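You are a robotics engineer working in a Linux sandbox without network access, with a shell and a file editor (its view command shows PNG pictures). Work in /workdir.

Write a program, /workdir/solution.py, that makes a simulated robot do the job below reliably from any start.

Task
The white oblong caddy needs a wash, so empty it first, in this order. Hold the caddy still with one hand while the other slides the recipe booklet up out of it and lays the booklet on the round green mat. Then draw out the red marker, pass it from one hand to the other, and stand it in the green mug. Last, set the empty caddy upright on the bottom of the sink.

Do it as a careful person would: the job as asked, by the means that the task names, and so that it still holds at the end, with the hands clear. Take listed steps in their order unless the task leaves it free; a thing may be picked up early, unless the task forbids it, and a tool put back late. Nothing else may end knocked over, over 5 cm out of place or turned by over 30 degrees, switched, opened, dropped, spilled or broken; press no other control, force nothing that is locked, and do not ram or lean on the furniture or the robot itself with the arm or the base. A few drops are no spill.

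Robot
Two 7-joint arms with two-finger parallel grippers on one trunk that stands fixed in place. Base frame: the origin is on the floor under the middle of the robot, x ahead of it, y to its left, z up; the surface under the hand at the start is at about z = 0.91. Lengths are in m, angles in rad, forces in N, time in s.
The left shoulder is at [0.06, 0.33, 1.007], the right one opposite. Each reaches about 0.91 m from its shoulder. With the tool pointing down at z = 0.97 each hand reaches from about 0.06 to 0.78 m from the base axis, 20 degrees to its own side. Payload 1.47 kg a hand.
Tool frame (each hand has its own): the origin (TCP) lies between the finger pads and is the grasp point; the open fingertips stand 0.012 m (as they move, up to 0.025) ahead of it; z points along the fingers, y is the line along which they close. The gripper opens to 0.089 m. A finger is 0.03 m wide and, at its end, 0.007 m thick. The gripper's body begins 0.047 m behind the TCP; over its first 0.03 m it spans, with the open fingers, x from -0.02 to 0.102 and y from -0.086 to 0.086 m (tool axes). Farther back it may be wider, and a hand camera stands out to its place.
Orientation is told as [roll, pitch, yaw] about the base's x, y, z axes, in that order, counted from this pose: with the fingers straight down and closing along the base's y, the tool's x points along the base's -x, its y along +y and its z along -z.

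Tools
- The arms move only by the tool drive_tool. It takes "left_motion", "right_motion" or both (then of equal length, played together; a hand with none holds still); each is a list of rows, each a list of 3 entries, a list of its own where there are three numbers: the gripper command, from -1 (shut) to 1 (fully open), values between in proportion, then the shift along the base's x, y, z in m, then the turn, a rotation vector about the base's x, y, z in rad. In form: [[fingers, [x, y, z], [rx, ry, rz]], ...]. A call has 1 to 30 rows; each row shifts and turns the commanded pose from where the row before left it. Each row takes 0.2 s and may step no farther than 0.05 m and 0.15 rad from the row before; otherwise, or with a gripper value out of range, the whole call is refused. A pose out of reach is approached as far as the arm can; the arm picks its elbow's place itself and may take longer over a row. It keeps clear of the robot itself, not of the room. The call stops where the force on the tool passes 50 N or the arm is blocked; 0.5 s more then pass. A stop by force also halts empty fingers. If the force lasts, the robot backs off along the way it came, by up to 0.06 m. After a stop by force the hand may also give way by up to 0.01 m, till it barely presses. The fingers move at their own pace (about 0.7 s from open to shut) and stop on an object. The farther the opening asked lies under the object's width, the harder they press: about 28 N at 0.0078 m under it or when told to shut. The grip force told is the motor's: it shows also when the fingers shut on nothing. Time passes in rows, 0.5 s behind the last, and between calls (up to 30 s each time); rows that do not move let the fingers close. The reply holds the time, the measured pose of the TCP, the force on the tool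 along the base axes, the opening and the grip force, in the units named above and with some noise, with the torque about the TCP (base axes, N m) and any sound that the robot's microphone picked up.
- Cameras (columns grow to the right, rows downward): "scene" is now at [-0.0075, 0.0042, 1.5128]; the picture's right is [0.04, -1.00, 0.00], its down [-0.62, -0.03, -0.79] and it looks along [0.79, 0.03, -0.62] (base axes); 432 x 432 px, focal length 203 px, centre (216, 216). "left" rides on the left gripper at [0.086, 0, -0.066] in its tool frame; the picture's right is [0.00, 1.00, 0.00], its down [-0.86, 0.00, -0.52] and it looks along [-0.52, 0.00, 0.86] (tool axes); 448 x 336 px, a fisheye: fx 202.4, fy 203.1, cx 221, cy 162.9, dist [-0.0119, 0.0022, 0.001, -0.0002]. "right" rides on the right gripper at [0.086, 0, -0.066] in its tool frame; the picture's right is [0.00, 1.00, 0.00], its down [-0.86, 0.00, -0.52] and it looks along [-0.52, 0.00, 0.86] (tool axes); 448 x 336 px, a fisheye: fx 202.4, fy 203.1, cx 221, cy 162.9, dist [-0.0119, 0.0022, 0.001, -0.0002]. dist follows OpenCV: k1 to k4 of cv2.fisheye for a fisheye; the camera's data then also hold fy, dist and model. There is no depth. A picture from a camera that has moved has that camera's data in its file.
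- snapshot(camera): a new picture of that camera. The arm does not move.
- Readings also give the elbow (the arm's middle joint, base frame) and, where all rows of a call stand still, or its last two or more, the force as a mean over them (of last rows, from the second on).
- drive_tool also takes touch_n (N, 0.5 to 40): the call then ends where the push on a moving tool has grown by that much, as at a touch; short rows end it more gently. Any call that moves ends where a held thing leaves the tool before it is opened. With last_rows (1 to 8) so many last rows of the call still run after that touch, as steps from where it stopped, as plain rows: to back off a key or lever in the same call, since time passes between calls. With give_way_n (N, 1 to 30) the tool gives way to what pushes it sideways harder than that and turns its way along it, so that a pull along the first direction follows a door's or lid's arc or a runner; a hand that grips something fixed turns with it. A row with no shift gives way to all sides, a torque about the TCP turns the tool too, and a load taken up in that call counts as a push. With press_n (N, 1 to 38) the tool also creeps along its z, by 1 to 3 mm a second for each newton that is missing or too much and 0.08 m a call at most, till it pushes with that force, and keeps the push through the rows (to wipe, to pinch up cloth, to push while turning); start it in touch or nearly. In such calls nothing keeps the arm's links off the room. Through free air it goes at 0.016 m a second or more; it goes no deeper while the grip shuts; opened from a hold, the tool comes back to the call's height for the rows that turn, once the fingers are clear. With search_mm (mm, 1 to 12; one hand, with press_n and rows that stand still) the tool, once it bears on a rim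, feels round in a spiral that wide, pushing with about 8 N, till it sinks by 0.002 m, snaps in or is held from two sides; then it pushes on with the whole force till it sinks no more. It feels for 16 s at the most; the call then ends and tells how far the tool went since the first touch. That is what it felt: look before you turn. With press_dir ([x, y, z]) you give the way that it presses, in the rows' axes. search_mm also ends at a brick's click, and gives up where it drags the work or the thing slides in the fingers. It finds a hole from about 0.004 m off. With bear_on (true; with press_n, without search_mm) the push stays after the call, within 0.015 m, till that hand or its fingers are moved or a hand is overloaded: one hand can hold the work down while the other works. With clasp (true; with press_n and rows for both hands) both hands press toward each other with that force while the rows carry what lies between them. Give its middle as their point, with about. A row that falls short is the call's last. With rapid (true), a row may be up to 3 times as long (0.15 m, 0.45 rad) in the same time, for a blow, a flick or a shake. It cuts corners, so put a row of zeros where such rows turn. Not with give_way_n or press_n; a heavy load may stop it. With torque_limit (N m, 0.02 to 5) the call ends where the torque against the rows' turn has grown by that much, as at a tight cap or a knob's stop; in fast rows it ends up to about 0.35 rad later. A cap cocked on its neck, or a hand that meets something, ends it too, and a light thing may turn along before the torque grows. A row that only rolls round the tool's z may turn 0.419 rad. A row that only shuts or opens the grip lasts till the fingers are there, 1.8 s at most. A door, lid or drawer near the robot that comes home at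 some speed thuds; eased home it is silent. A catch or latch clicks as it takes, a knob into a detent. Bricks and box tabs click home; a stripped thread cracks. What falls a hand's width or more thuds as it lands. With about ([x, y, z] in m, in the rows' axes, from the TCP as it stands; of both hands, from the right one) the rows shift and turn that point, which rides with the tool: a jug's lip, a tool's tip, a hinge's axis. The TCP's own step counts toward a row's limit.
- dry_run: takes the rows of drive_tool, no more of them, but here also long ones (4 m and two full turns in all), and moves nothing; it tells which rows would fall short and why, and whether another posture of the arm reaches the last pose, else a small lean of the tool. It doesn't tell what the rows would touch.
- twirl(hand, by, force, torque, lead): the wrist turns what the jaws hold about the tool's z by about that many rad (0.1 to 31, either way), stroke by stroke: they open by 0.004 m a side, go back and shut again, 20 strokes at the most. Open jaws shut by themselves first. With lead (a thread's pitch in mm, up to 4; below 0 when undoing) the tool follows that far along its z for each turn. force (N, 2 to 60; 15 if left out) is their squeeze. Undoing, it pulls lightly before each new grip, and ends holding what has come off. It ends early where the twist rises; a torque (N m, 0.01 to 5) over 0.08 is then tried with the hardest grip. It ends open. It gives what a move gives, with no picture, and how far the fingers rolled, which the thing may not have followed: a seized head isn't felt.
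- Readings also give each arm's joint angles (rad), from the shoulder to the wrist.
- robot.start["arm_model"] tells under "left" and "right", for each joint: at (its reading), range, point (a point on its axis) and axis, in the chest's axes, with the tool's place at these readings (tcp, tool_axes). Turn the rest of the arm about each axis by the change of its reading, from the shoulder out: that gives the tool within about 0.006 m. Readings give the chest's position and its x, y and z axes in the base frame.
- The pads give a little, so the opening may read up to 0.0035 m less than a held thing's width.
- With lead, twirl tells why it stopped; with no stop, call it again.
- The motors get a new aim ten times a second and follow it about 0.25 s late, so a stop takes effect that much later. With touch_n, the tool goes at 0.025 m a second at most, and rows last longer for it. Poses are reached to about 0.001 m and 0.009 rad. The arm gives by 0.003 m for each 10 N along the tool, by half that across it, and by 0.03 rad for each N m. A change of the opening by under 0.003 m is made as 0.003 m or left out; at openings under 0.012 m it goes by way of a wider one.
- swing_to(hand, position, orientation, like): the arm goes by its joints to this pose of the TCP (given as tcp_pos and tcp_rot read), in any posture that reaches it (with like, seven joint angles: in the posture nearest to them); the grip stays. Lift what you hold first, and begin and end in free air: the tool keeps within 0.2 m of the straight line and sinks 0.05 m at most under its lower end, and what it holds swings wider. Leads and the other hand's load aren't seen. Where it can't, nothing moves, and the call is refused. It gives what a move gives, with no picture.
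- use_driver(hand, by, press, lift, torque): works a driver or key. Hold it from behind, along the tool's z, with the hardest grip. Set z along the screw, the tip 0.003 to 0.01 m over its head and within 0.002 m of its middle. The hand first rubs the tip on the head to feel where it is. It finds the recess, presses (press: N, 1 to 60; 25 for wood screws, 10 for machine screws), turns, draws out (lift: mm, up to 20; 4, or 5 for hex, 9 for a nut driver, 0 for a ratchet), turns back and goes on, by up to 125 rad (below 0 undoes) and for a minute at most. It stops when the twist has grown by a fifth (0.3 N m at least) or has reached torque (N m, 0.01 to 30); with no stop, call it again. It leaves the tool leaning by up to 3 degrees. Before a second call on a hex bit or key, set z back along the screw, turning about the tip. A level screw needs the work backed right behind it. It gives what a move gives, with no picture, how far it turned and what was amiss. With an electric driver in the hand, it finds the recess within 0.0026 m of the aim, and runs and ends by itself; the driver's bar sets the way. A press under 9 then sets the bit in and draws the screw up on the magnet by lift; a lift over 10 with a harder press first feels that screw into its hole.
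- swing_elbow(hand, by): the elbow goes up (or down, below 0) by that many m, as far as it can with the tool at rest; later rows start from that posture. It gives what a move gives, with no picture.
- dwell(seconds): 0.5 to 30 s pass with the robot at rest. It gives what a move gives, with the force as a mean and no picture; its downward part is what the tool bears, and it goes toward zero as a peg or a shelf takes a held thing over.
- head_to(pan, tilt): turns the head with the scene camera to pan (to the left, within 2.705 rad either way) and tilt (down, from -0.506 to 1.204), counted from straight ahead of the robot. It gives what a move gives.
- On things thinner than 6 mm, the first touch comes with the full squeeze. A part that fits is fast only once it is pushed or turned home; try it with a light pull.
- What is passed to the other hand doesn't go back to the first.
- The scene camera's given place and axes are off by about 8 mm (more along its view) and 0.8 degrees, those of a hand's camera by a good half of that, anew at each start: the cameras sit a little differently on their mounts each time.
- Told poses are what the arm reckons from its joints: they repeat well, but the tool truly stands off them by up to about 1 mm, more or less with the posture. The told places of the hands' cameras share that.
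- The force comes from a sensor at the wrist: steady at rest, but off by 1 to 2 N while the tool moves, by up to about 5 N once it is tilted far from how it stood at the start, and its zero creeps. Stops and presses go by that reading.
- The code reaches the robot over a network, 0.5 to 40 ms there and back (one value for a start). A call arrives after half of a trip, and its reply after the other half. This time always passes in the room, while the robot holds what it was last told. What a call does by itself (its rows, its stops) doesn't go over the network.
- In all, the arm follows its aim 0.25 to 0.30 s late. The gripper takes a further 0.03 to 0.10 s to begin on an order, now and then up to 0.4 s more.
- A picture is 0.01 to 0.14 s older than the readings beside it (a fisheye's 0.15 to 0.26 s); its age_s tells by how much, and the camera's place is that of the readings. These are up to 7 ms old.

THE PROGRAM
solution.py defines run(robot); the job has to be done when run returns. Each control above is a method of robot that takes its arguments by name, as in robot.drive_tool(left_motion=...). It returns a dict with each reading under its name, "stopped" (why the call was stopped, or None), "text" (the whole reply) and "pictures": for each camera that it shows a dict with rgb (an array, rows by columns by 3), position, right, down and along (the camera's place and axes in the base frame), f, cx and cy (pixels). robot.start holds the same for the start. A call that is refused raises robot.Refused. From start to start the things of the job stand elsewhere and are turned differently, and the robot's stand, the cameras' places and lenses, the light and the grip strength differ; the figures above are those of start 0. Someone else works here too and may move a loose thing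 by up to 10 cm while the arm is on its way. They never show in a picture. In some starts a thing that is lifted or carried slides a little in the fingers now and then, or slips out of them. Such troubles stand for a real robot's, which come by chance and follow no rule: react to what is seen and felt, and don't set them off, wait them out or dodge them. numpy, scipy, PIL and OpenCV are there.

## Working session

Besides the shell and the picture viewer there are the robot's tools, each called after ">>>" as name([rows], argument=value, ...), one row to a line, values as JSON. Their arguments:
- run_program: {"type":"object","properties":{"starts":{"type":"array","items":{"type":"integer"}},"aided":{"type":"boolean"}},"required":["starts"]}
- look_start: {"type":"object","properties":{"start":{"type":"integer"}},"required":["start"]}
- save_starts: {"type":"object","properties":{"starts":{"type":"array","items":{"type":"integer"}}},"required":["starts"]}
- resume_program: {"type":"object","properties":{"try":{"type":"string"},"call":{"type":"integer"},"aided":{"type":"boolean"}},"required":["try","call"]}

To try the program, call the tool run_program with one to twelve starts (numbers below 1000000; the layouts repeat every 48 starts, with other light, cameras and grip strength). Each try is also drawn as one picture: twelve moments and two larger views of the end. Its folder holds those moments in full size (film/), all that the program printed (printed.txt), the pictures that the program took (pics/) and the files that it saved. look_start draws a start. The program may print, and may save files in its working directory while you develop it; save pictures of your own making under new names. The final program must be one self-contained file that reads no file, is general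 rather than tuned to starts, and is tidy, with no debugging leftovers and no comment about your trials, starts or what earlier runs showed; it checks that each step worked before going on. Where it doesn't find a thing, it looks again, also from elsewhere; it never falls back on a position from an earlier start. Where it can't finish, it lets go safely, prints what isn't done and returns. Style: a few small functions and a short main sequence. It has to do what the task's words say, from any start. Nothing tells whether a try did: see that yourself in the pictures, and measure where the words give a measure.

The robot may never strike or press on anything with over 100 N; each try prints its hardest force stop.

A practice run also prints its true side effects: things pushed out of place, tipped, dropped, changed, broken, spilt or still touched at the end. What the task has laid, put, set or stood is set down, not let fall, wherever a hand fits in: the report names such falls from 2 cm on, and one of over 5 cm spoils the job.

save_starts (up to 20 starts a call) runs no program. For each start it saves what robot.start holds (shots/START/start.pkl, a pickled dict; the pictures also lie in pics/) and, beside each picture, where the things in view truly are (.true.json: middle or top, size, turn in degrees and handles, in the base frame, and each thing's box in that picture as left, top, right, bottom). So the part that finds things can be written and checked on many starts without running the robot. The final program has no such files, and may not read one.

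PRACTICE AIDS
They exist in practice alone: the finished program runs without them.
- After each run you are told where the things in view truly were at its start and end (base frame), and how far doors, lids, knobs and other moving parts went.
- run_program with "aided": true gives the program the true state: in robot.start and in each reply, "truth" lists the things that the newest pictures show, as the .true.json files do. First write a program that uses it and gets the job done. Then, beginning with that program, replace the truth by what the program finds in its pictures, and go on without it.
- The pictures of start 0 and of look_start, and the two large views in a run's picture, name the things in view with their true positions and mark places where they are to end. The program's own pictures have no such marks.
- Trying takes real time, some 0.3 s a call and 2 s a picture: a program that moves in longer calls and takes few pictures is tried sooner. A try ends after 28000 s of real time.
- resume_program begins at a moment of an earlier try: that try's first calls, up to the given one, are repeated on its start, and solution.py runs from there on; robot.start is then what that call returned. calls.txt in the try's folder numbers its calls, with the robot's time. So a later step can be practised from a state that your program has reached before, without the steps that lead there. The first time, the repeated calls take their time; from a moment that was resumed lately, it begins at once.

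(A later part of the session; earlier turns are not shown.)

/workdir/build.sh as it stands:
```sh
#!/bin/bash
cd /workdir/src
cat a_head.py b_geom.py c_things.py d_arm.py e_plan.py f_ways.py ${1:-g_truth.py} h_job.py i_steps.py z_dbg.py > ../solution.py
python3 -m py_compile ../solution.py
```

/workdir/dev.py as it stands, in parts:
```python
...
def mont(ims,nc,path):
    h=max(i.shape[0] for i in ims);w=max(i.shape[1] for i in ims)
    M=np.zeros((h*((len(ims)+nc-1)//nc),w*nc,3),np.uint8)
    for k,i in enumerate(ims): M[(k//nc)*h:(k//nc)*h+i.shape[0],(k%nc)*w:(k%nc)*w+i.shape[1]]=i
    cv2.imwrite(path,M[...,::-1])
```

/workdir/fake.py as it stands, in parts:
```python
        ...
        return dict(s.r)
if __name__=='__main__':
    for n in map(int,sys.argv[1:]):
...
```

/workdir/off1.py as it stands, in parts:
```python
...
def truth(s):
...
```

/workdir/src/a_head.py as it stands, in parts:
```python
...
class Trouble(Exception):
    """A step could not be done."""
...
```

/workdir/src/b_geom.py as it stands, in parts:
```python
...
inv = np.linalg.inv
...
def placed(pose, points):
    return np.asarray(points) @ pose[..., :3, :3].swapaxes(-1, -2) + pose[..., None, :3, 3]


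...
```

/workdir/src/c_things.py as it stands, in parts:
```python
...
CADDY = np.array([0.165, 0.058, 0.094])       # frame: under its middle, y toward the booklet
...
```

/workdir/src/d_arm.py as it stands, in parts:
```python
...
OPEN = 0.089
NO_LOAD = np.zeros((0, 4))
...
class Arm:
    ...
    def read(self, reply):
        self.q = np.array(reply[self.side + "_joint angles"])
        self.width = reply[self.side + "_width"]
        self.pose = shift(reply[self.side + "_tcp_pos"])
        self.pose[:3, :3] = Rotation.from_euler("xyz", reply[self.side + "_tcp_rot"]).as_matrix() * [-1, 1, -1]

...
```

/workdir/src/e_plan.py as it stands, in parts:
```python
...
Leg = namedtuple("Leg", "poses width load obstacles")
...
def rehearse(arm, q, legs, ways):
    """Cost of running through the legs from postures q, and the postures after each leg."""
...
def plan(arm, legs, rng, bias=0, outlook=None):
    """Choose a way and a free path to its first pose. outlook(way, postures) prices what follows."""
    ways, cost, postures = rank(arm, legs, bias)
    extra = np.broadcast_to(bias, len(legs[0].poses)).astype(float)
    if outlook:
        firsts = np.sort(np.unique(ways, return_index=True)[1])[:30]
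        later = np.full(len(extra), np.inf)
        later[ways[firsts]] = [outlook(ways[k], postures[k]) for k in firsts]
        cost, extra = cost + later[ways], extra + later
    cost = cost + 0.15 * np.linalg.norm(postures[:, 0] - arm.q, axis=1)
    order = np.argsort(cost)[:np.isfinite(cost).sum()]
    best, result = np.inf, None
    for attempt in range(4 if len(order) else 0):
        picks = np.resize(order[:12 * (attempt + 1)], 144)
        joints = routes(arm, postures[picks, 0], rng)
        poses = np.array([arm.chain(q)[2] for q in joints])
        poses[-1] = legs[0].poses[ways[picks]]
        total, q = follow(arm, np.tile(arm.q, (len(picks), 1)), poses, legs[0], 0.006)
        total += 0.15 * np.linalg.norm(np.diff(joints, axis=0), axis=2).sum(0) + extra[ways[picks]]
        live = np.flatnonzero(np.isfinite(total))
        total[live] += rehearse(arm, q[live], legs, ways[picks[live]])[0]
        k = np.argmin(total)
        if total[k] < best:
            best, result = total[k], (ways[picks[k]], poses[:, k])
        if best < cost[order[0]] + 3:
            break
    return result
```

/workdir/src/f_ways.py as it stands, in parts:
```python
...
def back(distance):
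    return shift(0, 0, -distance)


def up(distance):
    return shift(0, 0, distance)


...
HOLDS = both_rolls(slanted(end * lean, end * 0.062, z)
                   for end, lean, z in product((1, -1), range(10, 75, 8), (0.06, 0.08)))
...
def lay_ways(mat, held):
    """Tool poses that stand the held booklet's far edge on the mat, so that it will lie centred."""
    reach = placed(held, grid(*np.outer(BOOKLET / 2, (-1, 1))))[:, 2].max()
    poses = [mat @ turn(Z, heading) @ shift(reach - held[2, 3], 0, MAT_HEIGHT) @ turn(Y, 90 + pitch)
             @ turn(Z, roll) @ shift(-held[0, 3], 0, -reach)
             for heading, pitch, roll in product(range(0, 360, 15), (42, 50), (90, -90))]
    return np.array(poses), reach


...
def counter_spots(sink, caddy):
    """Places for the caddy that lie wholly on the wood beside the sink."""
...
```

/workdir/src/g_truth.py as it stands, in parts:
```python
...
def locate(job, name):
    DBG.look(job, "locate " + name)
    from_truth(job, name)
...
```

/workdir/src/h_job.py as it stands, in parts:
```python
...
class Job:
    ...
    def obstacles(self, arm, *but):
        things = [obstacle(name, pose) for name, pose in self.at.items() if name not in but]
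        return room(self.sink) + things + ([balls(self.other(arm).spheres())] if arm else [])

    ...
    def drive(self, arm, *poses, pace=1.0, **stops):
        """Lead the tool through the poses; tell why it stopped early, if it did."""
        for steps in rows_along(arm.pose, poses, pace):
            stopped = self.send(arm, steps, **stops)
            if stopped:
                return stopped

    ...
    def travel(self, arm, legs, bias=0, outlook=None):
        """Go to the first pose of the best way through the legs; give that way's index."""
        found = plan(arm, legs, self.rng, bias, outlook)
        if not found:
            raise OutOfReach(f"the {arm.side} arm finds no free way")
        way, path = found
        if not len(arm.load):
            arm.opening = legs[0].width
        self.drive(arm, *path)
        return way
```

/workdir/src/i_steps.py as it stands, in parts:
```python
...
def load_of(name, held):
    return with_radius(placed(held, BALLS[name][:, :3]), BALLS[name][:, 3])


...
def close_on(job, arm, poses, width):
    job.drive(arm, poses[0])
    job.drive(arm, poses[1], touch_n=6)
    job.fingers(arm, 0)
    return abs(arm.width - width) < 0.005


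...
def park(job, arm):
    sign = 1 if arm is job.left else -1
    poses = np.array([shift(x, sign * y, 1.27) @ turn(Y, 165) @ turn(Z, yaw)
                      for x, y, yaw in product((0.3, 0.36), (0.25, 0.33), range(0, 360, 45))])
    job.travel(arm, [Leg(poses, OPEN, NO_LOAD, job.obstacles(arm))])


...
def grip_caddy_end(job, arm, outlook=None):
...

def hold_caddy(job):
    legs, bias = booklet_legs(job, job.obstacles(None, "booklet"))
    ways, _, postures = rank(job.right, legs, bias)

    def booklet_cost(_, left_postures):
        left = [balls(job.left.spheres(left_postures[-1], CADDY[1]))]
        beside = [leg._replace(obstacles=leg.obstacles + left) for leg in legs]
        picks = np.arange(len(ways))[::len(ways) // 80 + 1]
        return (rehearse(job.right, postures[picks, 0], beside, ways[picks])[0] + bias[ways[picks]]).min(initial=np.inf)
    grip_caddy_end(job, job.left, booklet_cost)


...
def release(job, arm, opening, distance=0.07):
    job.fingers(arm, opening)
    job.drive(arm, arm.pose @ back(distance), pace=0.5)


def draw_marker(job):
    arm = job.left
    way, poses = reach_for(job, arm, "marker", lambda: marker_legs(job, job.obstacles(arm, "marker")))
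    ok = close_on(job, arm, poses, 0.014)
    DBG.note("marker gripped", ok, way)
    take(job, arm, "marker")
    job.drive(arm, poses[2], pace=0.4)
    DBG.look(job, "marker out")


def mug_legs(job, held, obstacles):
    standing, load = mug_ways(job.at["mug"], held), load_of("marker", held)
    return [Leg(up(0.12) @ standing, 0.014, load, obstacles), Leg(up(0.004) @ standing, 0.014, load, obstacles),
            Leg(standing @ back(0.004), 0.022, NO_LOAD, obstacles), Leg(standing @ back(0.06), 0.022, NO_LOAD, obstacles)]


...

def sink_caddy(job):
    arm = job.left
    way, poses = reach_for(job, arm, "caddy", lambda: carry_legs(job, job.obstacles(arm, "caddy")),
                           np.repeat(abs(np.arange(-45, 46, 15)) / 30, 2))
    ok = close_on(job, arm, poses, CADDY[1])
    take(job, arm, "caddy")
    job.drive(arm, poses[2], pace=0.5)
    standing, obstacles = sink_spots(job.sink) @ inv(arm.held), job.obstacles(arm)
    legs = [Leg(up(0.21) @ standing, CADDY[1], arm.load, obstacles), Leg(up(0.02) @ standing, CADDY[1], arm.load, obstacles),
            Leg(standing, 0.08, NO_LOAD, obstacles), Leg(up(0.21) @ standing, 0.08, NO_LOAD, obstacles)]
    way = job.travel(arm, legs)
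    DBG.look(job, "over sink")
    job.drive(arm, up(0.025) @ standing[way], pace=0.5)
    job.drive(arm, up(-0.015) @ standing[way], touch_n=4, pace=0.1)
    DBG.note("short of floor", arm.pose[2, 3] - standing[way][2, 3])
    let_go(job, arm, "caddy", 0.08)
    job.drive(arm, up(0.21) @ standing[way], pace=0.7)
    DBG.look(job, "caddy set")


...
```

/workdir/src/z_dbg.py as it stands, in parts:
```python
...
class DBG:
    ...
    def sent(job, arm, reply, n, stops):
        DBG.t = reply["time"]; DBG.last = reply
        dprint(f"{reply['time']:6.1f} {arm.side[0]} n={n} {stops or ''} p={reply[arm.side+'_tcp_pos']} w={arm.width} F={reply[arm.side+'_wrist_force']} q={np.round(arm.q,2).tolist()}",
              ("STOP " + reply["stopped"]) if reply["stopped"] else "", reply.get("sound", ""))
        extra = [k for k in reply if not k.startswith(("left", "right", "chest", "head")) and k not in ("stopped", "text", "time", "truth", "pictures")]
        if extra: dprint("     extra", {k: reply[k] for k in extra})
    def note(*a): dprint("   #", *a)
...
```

```bash
cd /workdir; cat $(ls -d runs/*|tail -1)/dbg.txt | sed 's/ q=\[[^]]*\]//' | cut -c1-260
```

```text
   1.8 l n=6  p=[0.2996, 0.2501, 1.2698] w=0.0888 F=[0.1, 0.1, -0.1]  
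   3.7 r n=7  p=[0.2998, -0.2507, 1.2699] w=0.0888 F=[-0.3, 0.7, 0.1]  
   look 0 survey {'white reci': ([0.457, 0.006, 0.957], 119.0, 0), 'recipe boo': ([0.442, -0.016, 1.017], 119.0, 11), 'marker cap': ([0.442, 0.064, 1.012], 119.0, 32)}
  10.4 l n=16  p=[0.2594, 0.0607, 1.1867] w=0.0888 F=[-0.1, 0.0, 0.3]  
  14.2 l n=16  p=[0.4, 0.1084, 1.0247] w=0.0888 F=[-0.3, 0.0, 0.3]  
   look 1 locate caddy {'white reci': ([0.457, 0.006, 0.957], 119.0, 0), 'recipe boo': ([0.442, -0.016, 1.017], 119.0, 11), 'marker cap': ([0.442, 0.064, 1.012], 119.0, 32), 'mug': ([0.736, -0.088, 0.957], -54.0, 0)}
  15.1 l n=2  p=[0.4, 0.1085, 1.0247] w=0.0888 F=[-0.2, 0.1, 0.2]  
  18.3 l n=4 {'touch_n': 6} p=[0.4271, 0.0598, 0.9897] w=0.0888 F=[-0.1, -0.1, 0.1]  
  19.9 l n=1  p=[0.4272, 0.0601, 0.9898] w=0.0581 F=[0.8, -0.4, 0.1]  
   # caddy gripped True
  25.7 r n=19  p=[0.4461, -0.0678, 1.1705] w=0.0799 F=[0.3, -0.1, 0.1]  
   look 2 locate booklet {'white reci': ([0.457, 0.006, 0.957], 119.0, 0), 'recipe boo': ([0.442, -0.016, 1.017], 119.0, 11), 'marker cap': ([0.443, 0.064, 1.011], 134.0, 32), 'mug': ([0.736, -0.088, 0.957], -54.0, 0), 'red marker': ([0.458, 0.036, 0.961], 134
  26.7 r n=2  p=[0.4457, -0.0663, 1.1694] w=0.0799 F=[0.4, -0.1, 0.2]  
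  29.8 r n=4 {'touch_n': 6} p=[0.4456, -0.0485, 1.1085] w=0.0799 F=[0.2, 0.1, -0.1]  
  31.1 r n=1  p=[0.4463, -0.0487, 1.1084] w=0.0059 F=[0.5, -0.1, 0.6]  
   # booklet gripped True 7
  34.0 r n=12  p=[0.4501, -0.0454, 1.2282] w=0.0059 F=[0.3, -0.2, -0.7]  
   look 3 booklet out {'white reci': ([0.457, 0.006, 0.957], 119.0, 0), 'recipe boo': ([0.443, -0.015, 1.136], 119.0, 5), 'red marker': ([0.458, 0.036, 0.961], 134.0, 32), 'marker cap': ([0.443, 0.064, 1.011], 134.0, 32), 'mug': ([0.736, -0.088, 0.957], -54.0,
  41.7 r n=30  p=[0.4893, -0.2727, 1.1273] w=0.0059 F=[0.1, -0.6, -0.1]  
   look 4 locate mat {'white reci': ([0.457, 0.006, 0.957], 119.0, 0), 'recipe boo': ([0.478, -0.211, 1.053], 25.0, 42), 'red marker': ([0.458, 0.036, 0.961], 134.0, 32), 'marker cap': ([0.443, 0.064, 1.011], 134.0, 32), 'mug': ([0.736, -0.088, 0.957], -54.0, 
  42.9 r n=3  p=[0.4885, -0.2725, 1.0915] w=0.0059 F=[0.4, -0.4, -0.4]  
  45.2 r n=13 {'touch_n': 3} p=[0.4888, -0.2723, 1.0712] w=0.0059 F=[0.1, -0.1, 0.0] STOP stopped in row 9 (right hand): the force on the tool changed by as much as was asked; the commanded pose now lies on the row's line, as far along as the tool got 
     extra {'stopped in row 9 (right hand)': "the force on the tool changed by as much as was asked; the commanded pose now lies on the row's line, as far along as the tool got"}
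   look 5 booklet touch {'white reci': ([0.457, 0.006, 0.957], 119.0, 0), 'recipe boo': ([0.477, -0.21, 0.998], 25.0, 43), 'red marker': ([0.458, 0.036, 0.961], 134.0, 32), 'marker cap': ([0.443, 0.064, 1.011], 134.0, 32), 'mug': ([0.736, -0.088, 0.957], -54.0
   # reach 0.20343263862894329 0.20922514443418191
  46.4 r n=1  p=[0.4888, -0.2722, 1.0713] w=0.0422 F=[0.4, -0.4, 0.1]  
  50.1 r n=16  p=[0.5021, -0.3252, 0.9569] w=0.0422 F=[0.5, -0.6, 0.0]  
   look 6 booklet low {'white reci': ([0.457, 0.006, 0.957], 119.0, 0), 'recipe boo': ([0.478, -0.227, 0.925], 26.0, 85), 'red marker': ([0.458, 0.036, 0.961], 134.0, 32), 'marker cap': ([0.443, 0.064, 1.011], 134.0, 32), 'mug': ([0.736, -0.088, 0.957], -54.0,
  52.7 r n=10  p=[0.5123, -0.3623, 0.9566] w=0.0422 F=[0.4, -0.3, 0.5]  
  54.0 r n=4  p=[0.5123, -0.3623, 1.0173] w=0.0422 F=[0.5, -0.4, 0.3]  
   look 7 booklet laid {'white reci': ([0.457, 0.006, 0.957], 119.0, 0), 'recipe boo': ([0.478, -0.228, 0.919], 26.0, 90), 'red marker': ([0.458, 0.036, 0.961], 134.0, 32), 'marker cap': ([0.443, 0.064, 1.011], 134.0, 32), 'mug': ([0.736, -0.088, 0.957], -54.0
  55.2 l n=1  p=[0.4272, 0.0601, 0.9899] w=0.0884 F=[0.0, 0.0, -0.1]  
  56.9 l n=6  p=[0.3973, 0.112, 1.0267] w=0.0884 F=[0.0, -0.2, 0.2]  
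  60.7 r n=13  p=[0.3602, -0.3298, 1.2698] w=0.0888 F=[-0.1, 0.5, -0.2]  
  65.7 l n=18  p=[0.4389, 0.0681, 1.0906] w=0.0455 F=[0.0, 0.2, 0.0]  
   look 8 locate marker {'white reci': ([0.457, 0.006, 0.957], 119.0, 0), 'recipe boo': ([0.478, -0.228, 0.919], 26.0, 90), 'red marker': ([0.458, 0.036, 0.961], 134.0, 33), 'marker cap': ([0.443, 0.064, 1.011], 134.0, 33), 'mug': ([0.736, -0.088, 0.957], -54.
  66.6 l n=2  p=[0.4398, 0.069, 1.0897] w=0.0455 F=[0.2, 0.3, -0.6]  
  69.1 l n=3 {'touch_n': 6} p=[0.4375, 0.0707, 1.0404] w=0.0455 F=[0.0, 0.2, 0.1]  
  70.2 l n=1  p=[0.4376, 0.0708, 1.0404] w=0.0152 F=[0.2, 0.3, 0.2]  
   # marker gripped True 39
  73.2 l n=12  p=[0.4047, 0.1313, 1.1506] w=0.0148 F=[-0.1, 0.3, -0.2]  
   look 9 marker out {'white reci': ([0.457, 0.006, 0.957], 119.0, 0), 'recipe boo': ([0.478, -0.228, 0.919], 26.0, 90), 'red marker': ([0.424, 0.096, 1.071], 135.0, 33), 'marker cap': ([0.408, 0.124, 1.121], 135.0, 33), 'mug': ([0.736, -0.088, 0.957], -54.0, 
   # prices [3.6 3.7 4.5 5.5 5.1 9.4 6.7 inf 9.5 inf]
  83.0 l n=18  p=[0.3201, -0.0251, 1.2856] w=0.0148 F=[-0.1, 0.0, -0.1]  
  87.2 l n=18  p=[0.48, -0.0409, 1.1705] w=0.0148 F=[0.0, 0.3, 0.1]  
  94.4 r n=30  p=[0.48, -0.1117, 1.1883] w=0.0396 F=[0.5, 0.1, 0.2]  
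   look 10 locate marker {'white reci': ([0.457, 0.006, 0.957], 119.0, 0), 'recipe boo': ([0.478, -0.228, 0.919], 26.0, 90), 'red marker': ([0.48, -0.08, 1.091], -76.0, 19), 'marker cap': ([0.48, -0.061, 1.146], -76.0, 19), 'mug': ([0.736, -0.088, 0.957], -54.
  95.4 r n=2  p=[0.4798, -0.1116, 1.1882] w=0.0396 F=[0.6, 0.2, 0.4]  
  98.5 r n=4 {'touch_n': 6} p=[0.4804, -0.0715, 1.136] w=0.0396 F=[0.1, -0.1, 0.4]  
  99.7 r n=1  p=[0.4802, -0.0715, 1.1359] w=0.0148 F=[0.1, 0.4, 0.4]  
   # marker taken True 6 (0.044, -58)
   look 11 marker both {'white reci': ([0.457, 0.006, 0.957], 119.0, 0), 'recipe boo': ([0.478, -0.228, 0.919], 26.0, 90), 'red marker': ([0.48, -0.08, 1.091], -76.0, 19), 'marker cap': ([0.48, -0.061, 1.146], -76.0, 19), 'mug': ([0.736, -0.088, 0.957], -54.0,
 100.6 l n=1  p=[0.4804, -0.0408, 1.1704] w=0.03 F=[0.1, 0.2, 0.1]  
 102.3 l n=6  p=[0.48, 0.0164, 1.2111] w=0.03 F=[0.0, 0.0, 0.0]  
   look 12 marker passed {'white reci': ([0.457, 0.006, 0.957], 119.0, 0), 'recipe boo': ([0.478, -0.228, 0.919], 26.0, 90), 'red marker': ([0.48, -0.08, 1.091], -76.0, 19), 'marker cap': ([0.48, -0.061, 1.146], -76.0, 19), 'mug': ([0.736, -0.088, 0.957], -54.
 106.1 l n=13  p=[0.3603, 0.2503, 1.2699] w=0.0888 F=[0.2, 0.2, -0.1]  
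 109.7 r n=11  p=[0.7232, -0.0779, 1.1339] w=0.0148 F=[0.4, 0.8, -0.4]  
   look 13 locate mug {'white reci': ([0.457, 0.006, 0.957], 119.0, 0), 'recipe boo': ([0.478, -0.228, 0.919], 26.0, 90), 'red marker': ([0.725, -0.075, 1.088], -107.0, 4), 'marker cap': ([0.727, -0.071, 1.147], -107.0, 4), 'mug': ([0.736, -0.088, 0.957], -54.
 110.7 r n=2  p=[0.723, -0.0789, 1.1335] w=0.0148 F=[0.2, 0.8, -0.3]  
 113.0 r n=9  p=[0.7225, -0.078, 1.0469] w=0.0148 F=[0.1, 0.7, -0.3]  
 116.2 r n=15 {'touch_n': 3} p=[0.7229, -0.0781, 1.014] w=0.0148 F=[-0.1, 0.8, 0.9] STOP stopped in row 13 (right hand): the force on the tool changed by as much as was asked; the commanded pose now lies on the row's line, as far along as the tool got 
     extra {'stopped in row 13 (right hand)': "the force on the tool changed by as much as was asked; the commanded pose now lies on the row's line, as far along as the tool got"}
   # short of floor 0.0005896012566783924
   look 14 marker in {'white reci': ([0.457, 0.006, 0.957], 119.0, 0), 'recipe boo': ([0.478, -0.228, 0.919], 26.0, 90), 'red marker': ([0.724, -0.075, 0.968], -107.0, 4), 'marker cap': ([0.727, -0.071, 1.027], -107.0, 4), 'mug': ([0.736, -0.088, 0.957], -54.0
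 117.2 r n=1  p=[0.7229, -0.0781, 1.0138] w=0.0215 F=[0.0, 0.8, 0.0]  
 119.3 r n=8  p=[0.6986, -0.1196, 1.0495] w=0.0215 F=[-0.2, 0.7, 0.0]  
   look 15 marker stood {'white reci': ([0.457, 0.006, 0.957], 119.0, 0), 'recipe boo': ([0.478, -0.228, 0.919], 26.0, 90), 'marker cap': ([0.722, -0.078, 1.027], -107.0, 0), 'mug': ([0.736, -0.088, 0.957], -54.0, 0)}
 124.9 r n=22  p=[0.3604, -0.3302, 1.2705] w=0.0884 F=[-0.2, 0.4, 0.0]  
 129.3 l n=16  p=[0.4435, 0.143, 1.181] w=0.0888 F=[0.1, 0.3, -0.2]  
 133.0 l n=16  p=[0.4569, 0.0053, 1.0502] w=0.0888 F=[0.2, 0.4, -0.1]  
   look 16 locate caddy {'white reci': ([0.457, 0.006, 0.957], 119.0, 0), 'recipe boo': ([0.478, -0.228, 0.919], 26.0, 90), 'marker cap': ([0.722, -0.078, 1.027], -107.0, 0), 'mug': ([0.736, -0.088, 0.957], -54.0, 0)}
 134.0 l n=2  p=[0.4577, 0.0062, 1.0507] w=0.0888 F=[0.1, 0.1, -0.3]  
 137.1 l n=4 {'touch_n': 6} p=[0.4565, 0.0062, 0.9846] w=0.0888 F=[0.3, 0.4, 0.3]  
 138.8 l n=1  p=[0.4565, 0.0064, 0.9849] w=0.0581 F=[-1.2, 2.1, 0.4]  
 140.3 l n=5  p=[0.4574, 0.0052, 1.0341] w=0.0581 F=[-0.2, 0.3, -4.2]  
 145.4 l n=15  p=[0.6557, 0.3458, 1.0253] w=0.0581 F=[-0.1, 0.4, -4.0]  
   look 17 over sink {'white reci': ([0.656, 0.345, 0.997], 180.0, 0), 'recipe boo': ([0.478, -0.228, 0.919], 26.0, 90), 'plug': ([0.931, 0.615, 0.926], -90.0, 0), 'marker cap': ([0.722, -0.078, 1.027], -107.0, 0), 'mug': ([0.736, -0.088, 0.957], -54.0, 0), 's
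 148.8 l n=14  p=[0.6569, 0.3448, 0.8398] w=0.0581 F=[-0.2, 0.2, -4.2]  
 151.5 l n=15 {'touch_n': 4} p=[0.6576, 0.3443, 0.815] w=0.0581 F=[0.0, 0.2, -2.6] STOP stopped in row 11 (left hand): the force on the tool changed by as much as was asked; the commanded pose now lies on the row's line, as far along as the tool got 
     extra {'stopped in row 11 (left hand)': "the force on the tool changed by as much as was asked; the commanded pose now lies on the row's line, as far along as the tool got"}
   # short of floor 0.00010000000000010001
 152.4 l n=1  p=[0.6568, 0.3444, 0.8151] w=0.0795 F=[0.1, 0.3, -0.2]  
 155.2 l n=11  p=[0.6566, 0.3444, 1.0243] w=0.0795 F=[-0.1, 0.3, -0.3]  
   look 18 caddy set {'white reci': ([0.658, 0.343, 0.787], 180.0, 0), 'recipe boo': ([0.478, -0.228, 0.919], 26.0, 90), 'plug': ([0.931, 0.615, 0.926], -90.0, 0), 'marker cap': ([0.722, -0.078, 1.027], -107.0, 0), 'mug': ([0.736, -0.088, 0.957], -54.0, 0), 's
 159.5 l n=16  p=[0.3593, 0.2499, 1.2704] w=0.0884 F=[-0.1, 0.2, -0.3]  
real 162.1584928035736
```

```bash
cd /workdir; cat > show.py <<'E'
import sys,glob
from dev import *
run=glob.glob('runs/'+sys.argv[1]+'*')[0]
L=pickle.load(open(run+'/log.pkl','rb'))['log']
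ims=[]
for a in sys.argv[2].split(','):
    i=int(a.rstrip('slr'))
    for c in ('scene','left','right'):
        if c[0] in a and c in L[i]['pics']:
            im=L[i]['pics'][c]['rgb'].copy()
            if c=='scene': im=np.ascontiguousarray(im[40:376])
            cv2.putText(im,f"{i}{c[0]} {L[i]['tag']}",(3,14),0,0.5,(255,0,0)); ims.append(im)
mont(ims,int(sys.argv[3]) if len(sys.argv)>3 else 4,'v/a.png')
E
python3 show.py 007 0slr,1l,2sr,4r,6s,8l,10slr,11s,13r,15r,16l
```

```text
(no output)
```

View /workdir/v/a.png

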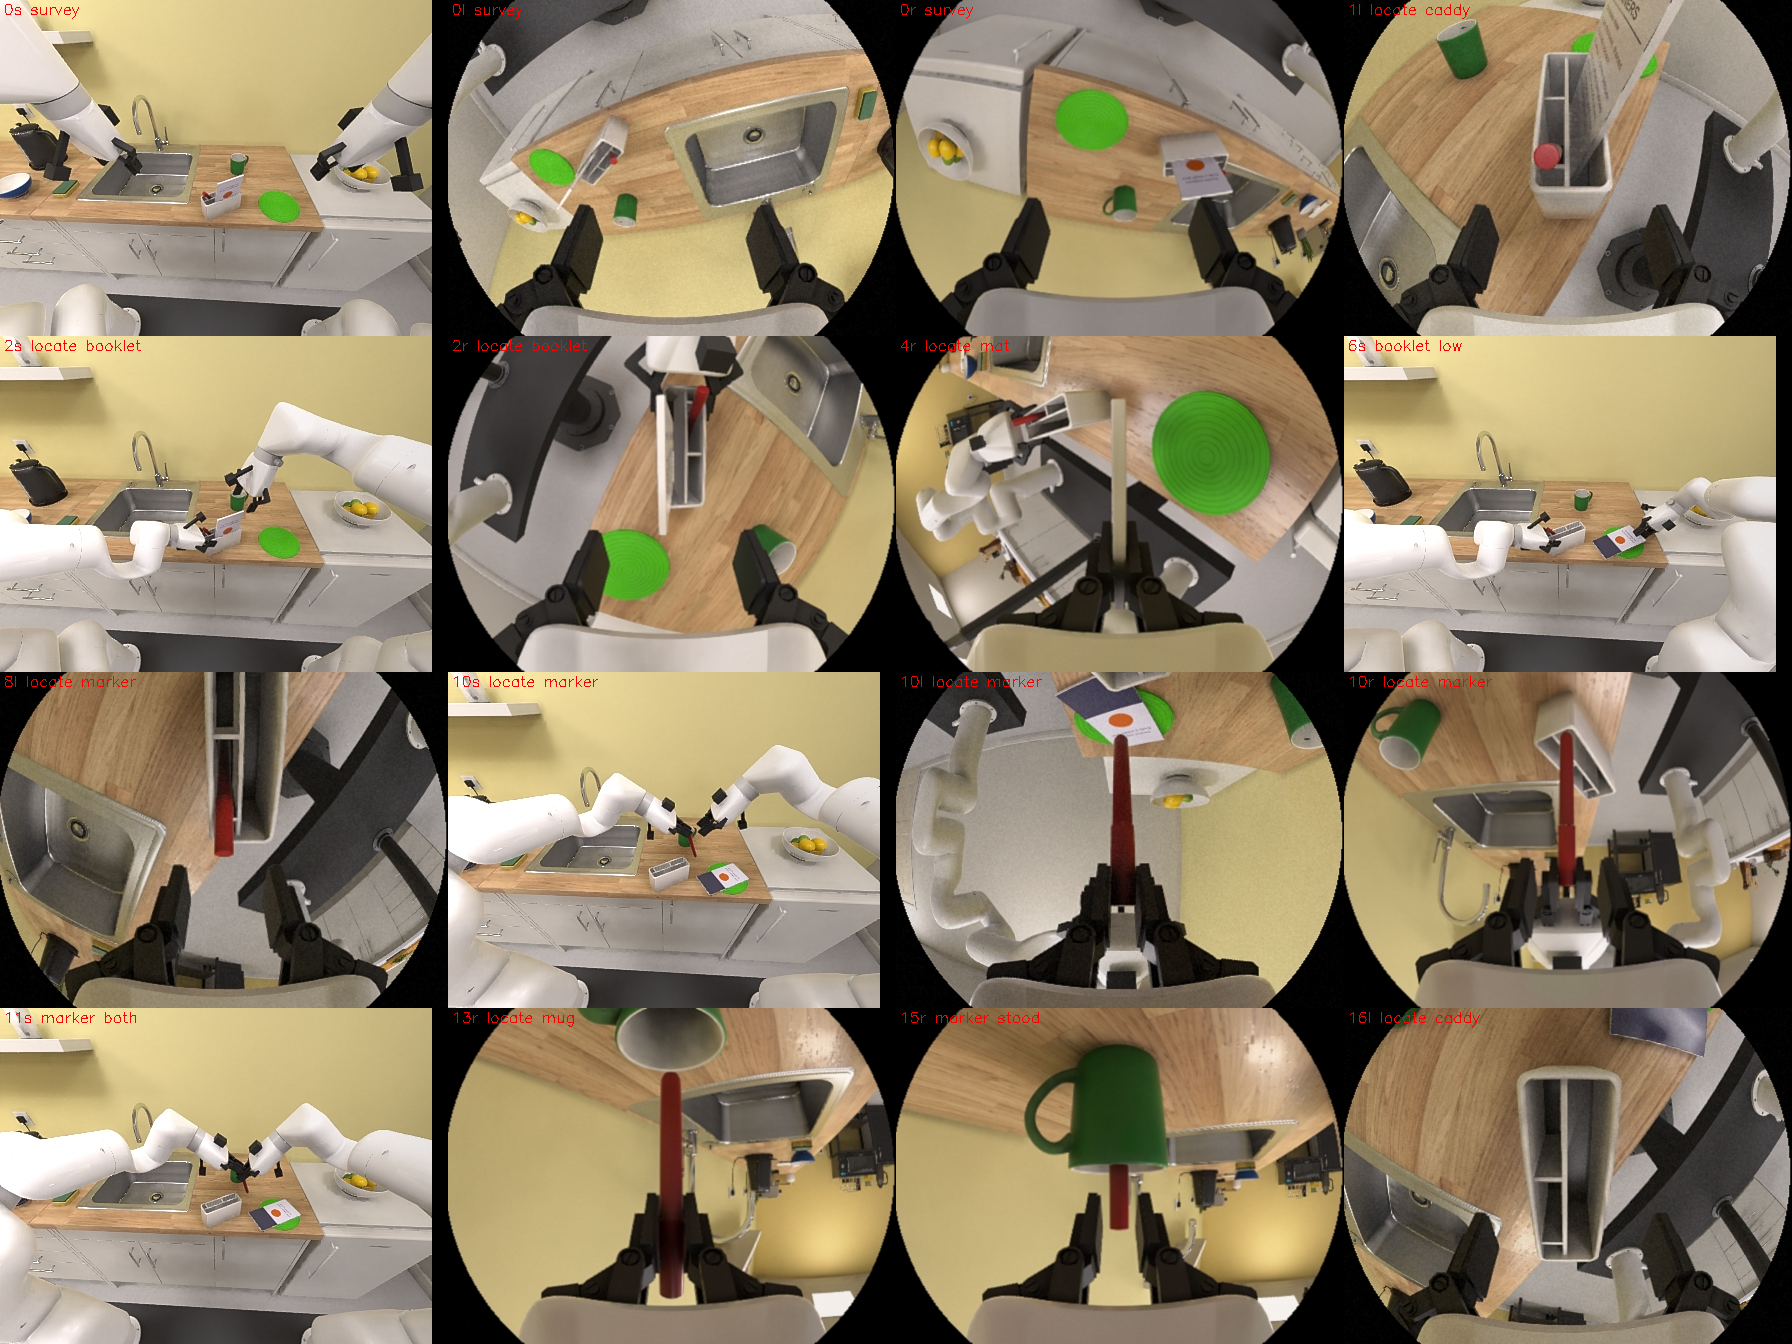

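```bash
cd /workdir; python3 - <<'E'
s=open('src/i_steps.py').read()
s=s.replace("def hold_caddy(job):",'''def bring_closer(job):
    """Slide the caddy to where both arms reach it well."""
    inside = [name for name in ("booklet", "marker") if name in job.at and abs(placed(inv(job.at["caddy"]), [job.at[name][:3, 3]])[0, :2]).max() < 0.08]

    def slide_legs(arm, grip):
        spots = counter_spots(job.sink, job.at["caddy"])
        moves = spots @ inv(job.at["caddy"])
        load = np.vstack([load_of(name, inv(grip) @ job.at[name]) for name in ["caddy"] + inside])
        around = job.obstacles(arm, "caddy", *inside)
        legs = [Leg(np.tile(up(0.004) @ grip, (len(spots), 1, 1)), CADDY[1], load, around), Leg(up(0.004) @ moves @ grip, CADDY[1], load, around),
                Leg(moves @ grip @ back(0.07), OPEN, NO_LOAD, around)]
        return legs, 40 * np.hypot(spots[:, 0, 3] - 0.45, spots[:, 1, 3] + 0.03) + 2 * abs(moves[:, 0, 1])

    def best_slide(arm, q, grip):
        legs, bias = slide_legs(arm, grip)
        ways = np.arange(len(bias))
        cost = rehearse(arm, np.tile(q, (len(ways), 1)), legs, ways)[0] + bias
        return cost.min(), legs[1].poses[cost.argmin()]
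    for arm in (job.left, job.right):
        try:
            grip_caddy_end(job, arm, lambda way, q: best_slide(arm, q[-1], job.at["caddy"] @ HOLDS[way])[0])
        except OutOfReach:
            continue
        grip = arm.pose
        cost, goal = best_slide(arm, arm.q, grip)
        DBG.note("slide", arm.side, cost)
        job.drive(arm, up(0.004) @ grip, goal, up(-0.004) @ goal, pace=0.4)
        for name in ["caddy"] + inside:
            job.at[name] = arm.pose @ inv(grip) @ job.at[name]
        release(job, arm, OPEN)
        park(job, arm)
        DBG.slid(job)
        return locate(job, "caddy")
    raise Trouble("neither hand reaches the caddy")


def within_reach(job, step):
    for _ in range(3):
        try:
            return step(job)
        except OutOfReach:
            DBG.note("out of reach", step.__name__)
            bring_closer(job)
    raise Trouble("the caddy stays out of reach")


def hold_caddy(job):""'''[:-2])
s=s.replace("        hold_caddy(job)\n","        within_reach(job, hold_caddy)\n").replace("        draw_marker(job)\n","        within_reach(job, draw_marker)\n").replace("        sink_caddy(job)\n","        within_reach(job, sink_caddy)\n")
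s=s.replace("""    return [Leg(up(0.12) @ standing, 0.014, load, obstacles), Leg(up(0.004)""","""    return [Leg(up(0.075) @ standing @ back(0.075), 0.014, load, obstacles), Leg(up(0.115) @ standing, 0.014, load, obstacles), Leg(up(0.004)""")
s=s.replace("""    job.drive(arm, poses[0])
    job.drive(arm, up(0.03) @ poses[1], pace=0.4)""","""    poses = poses[1:]
    job.drive(arm, poses[0])
    job.drive(arm, up(0.03) @ poses[1], pace=0.4)""")
open('src/i_steps.py','w').write(s)
s=open('src/f_ways.py').read()
s=s.replace("(42, 50)","(40, 46)")
open('src/f_ways.py','w').write(s)
s=open('src/z_dbg.py').read()
s+="    def slid(job): pass\n"
s=s.replace("if extra: dprint","extra = [k for k in extra if not k.startswith('stopped in')]\n        if extra: dprint")
open('src/z_dbg.py','w').write(s)
s=open('fake.py').read()
s=s.replace("if __name__","""def slid(job):
    c=job.at['caddy'];S.DBG.truth['white recipe caddy']=dict(centre=c[:3,3].tolist(),yaw=np.degrees(np.arctan2(c[1,0],c[0,0])));print('   # slid to',c[:2,3].round(3),round(S.DBG.truth['white recipe caddy']['yaw']))
S.DBG.slid=slid
if __name__""")
open('fake.py','w').write(s)
s=open('src/h_job.py').read()
s=s.replace("        way, path = found\n","        way, path, cost = found\n        DBG.note('plan', arm.side, way, round(cost, 1))\n")
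open('src/h_job.py','w').write(s)
s=open('src/e_plan.py').read()
s=s.replace("(ways[picks[k]], poses[:, k])","(ways[picks[k]], poses[:, k], total[k])")
open('src/e_plan.py','w').write(s)
E
./build.sh
cat > fakeall.sh <<'E'
#!/bin/bash
export OMP_NUM_THREADS=1 OPENBLAS_NUM_THREADS=1
python3 fake.py $(seq 0 2 47) > f0.txt 2>&1 &
python3 fake.py $(seq 1 2 47) > f1.txt 2>&1 ; wait
cat f0.txt f1.txt | awk '/=== start/{printf "\n%s:",$3} /# plan/{printf " %s%s",substr($3,1,1),$5} /LIMIT/{printf " LIMIT"} /out of reach|slid|Not done|Error/{printf " [%s]",$0} /took/{printf " (%s,%s)",$2,$4} /marker taken/{printf " <%s%s>",$6,$7}'
E
chmod +x fakeall.sh; timeout 570 ./fakeall.sh
```

```text
(no output)
```

```bash
cd /workdir; ps aux | grep -E "python|fake" | grep -v grep; ls; cat fakeall.sh; wc -l f0.txt f1.txt; cat build.sh; wc -l src/*
```

```text
__pycache__
all.pkl
build.sh
crop.py
dev.py
f0.txt
f1.txt
fake.py
fakeall.sh
kin0.py
kin1.py
lay.py
mont.py
off1.py
pics
runs
shots
show.py
solution.py
src
start0
v
#!/bin/bash
export OMP_NUM_THREADS=1 OPENBLAS_NUM_THREADS=1
python3 fake.py $(seq 0 2 47) > f0.txt 2>&1 &
python3 fake.py $(seq 1 2 47) > f1.txt 2>&1 ; wait
cat f0.txt f1.txt | awk '/=== start/{printf "\n%s:",$3} /# plan/{printf " %s%s",substr($3,1,1),$5} /LIMIT/{printf " LIMIT"} /out of reach|slid|Not done|Error/{printf " [%s]",$0} /took/{printf " (%s,%s)",$2,$4} /marker taken/{printf " <%s%s>",$6,$7}'
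  1826 f0.txt
  1923 f1.txt
  3749 total
#!/bin/bash
cd /workdir/src
cat a_head.py b_geom.py c_things.py d_arm.py e_plan.py f_ways.py ${1:-g_truth.py} h_job.py i_steps.py z_dbg.py > ../solution.py
python3 -m py_compile ../solution.py
   23 src/a_head.py
   52 src/b_geom.py
   64 src/c_things.py
  103 src/d_arm.py
  101 src/e_plan.py
   83 src/f_ways.py
   23 src/g_truth.py
   65 src/h_job.py
  290 src/i_steps.py
   36 src/z_dbg.py
  840 total
```

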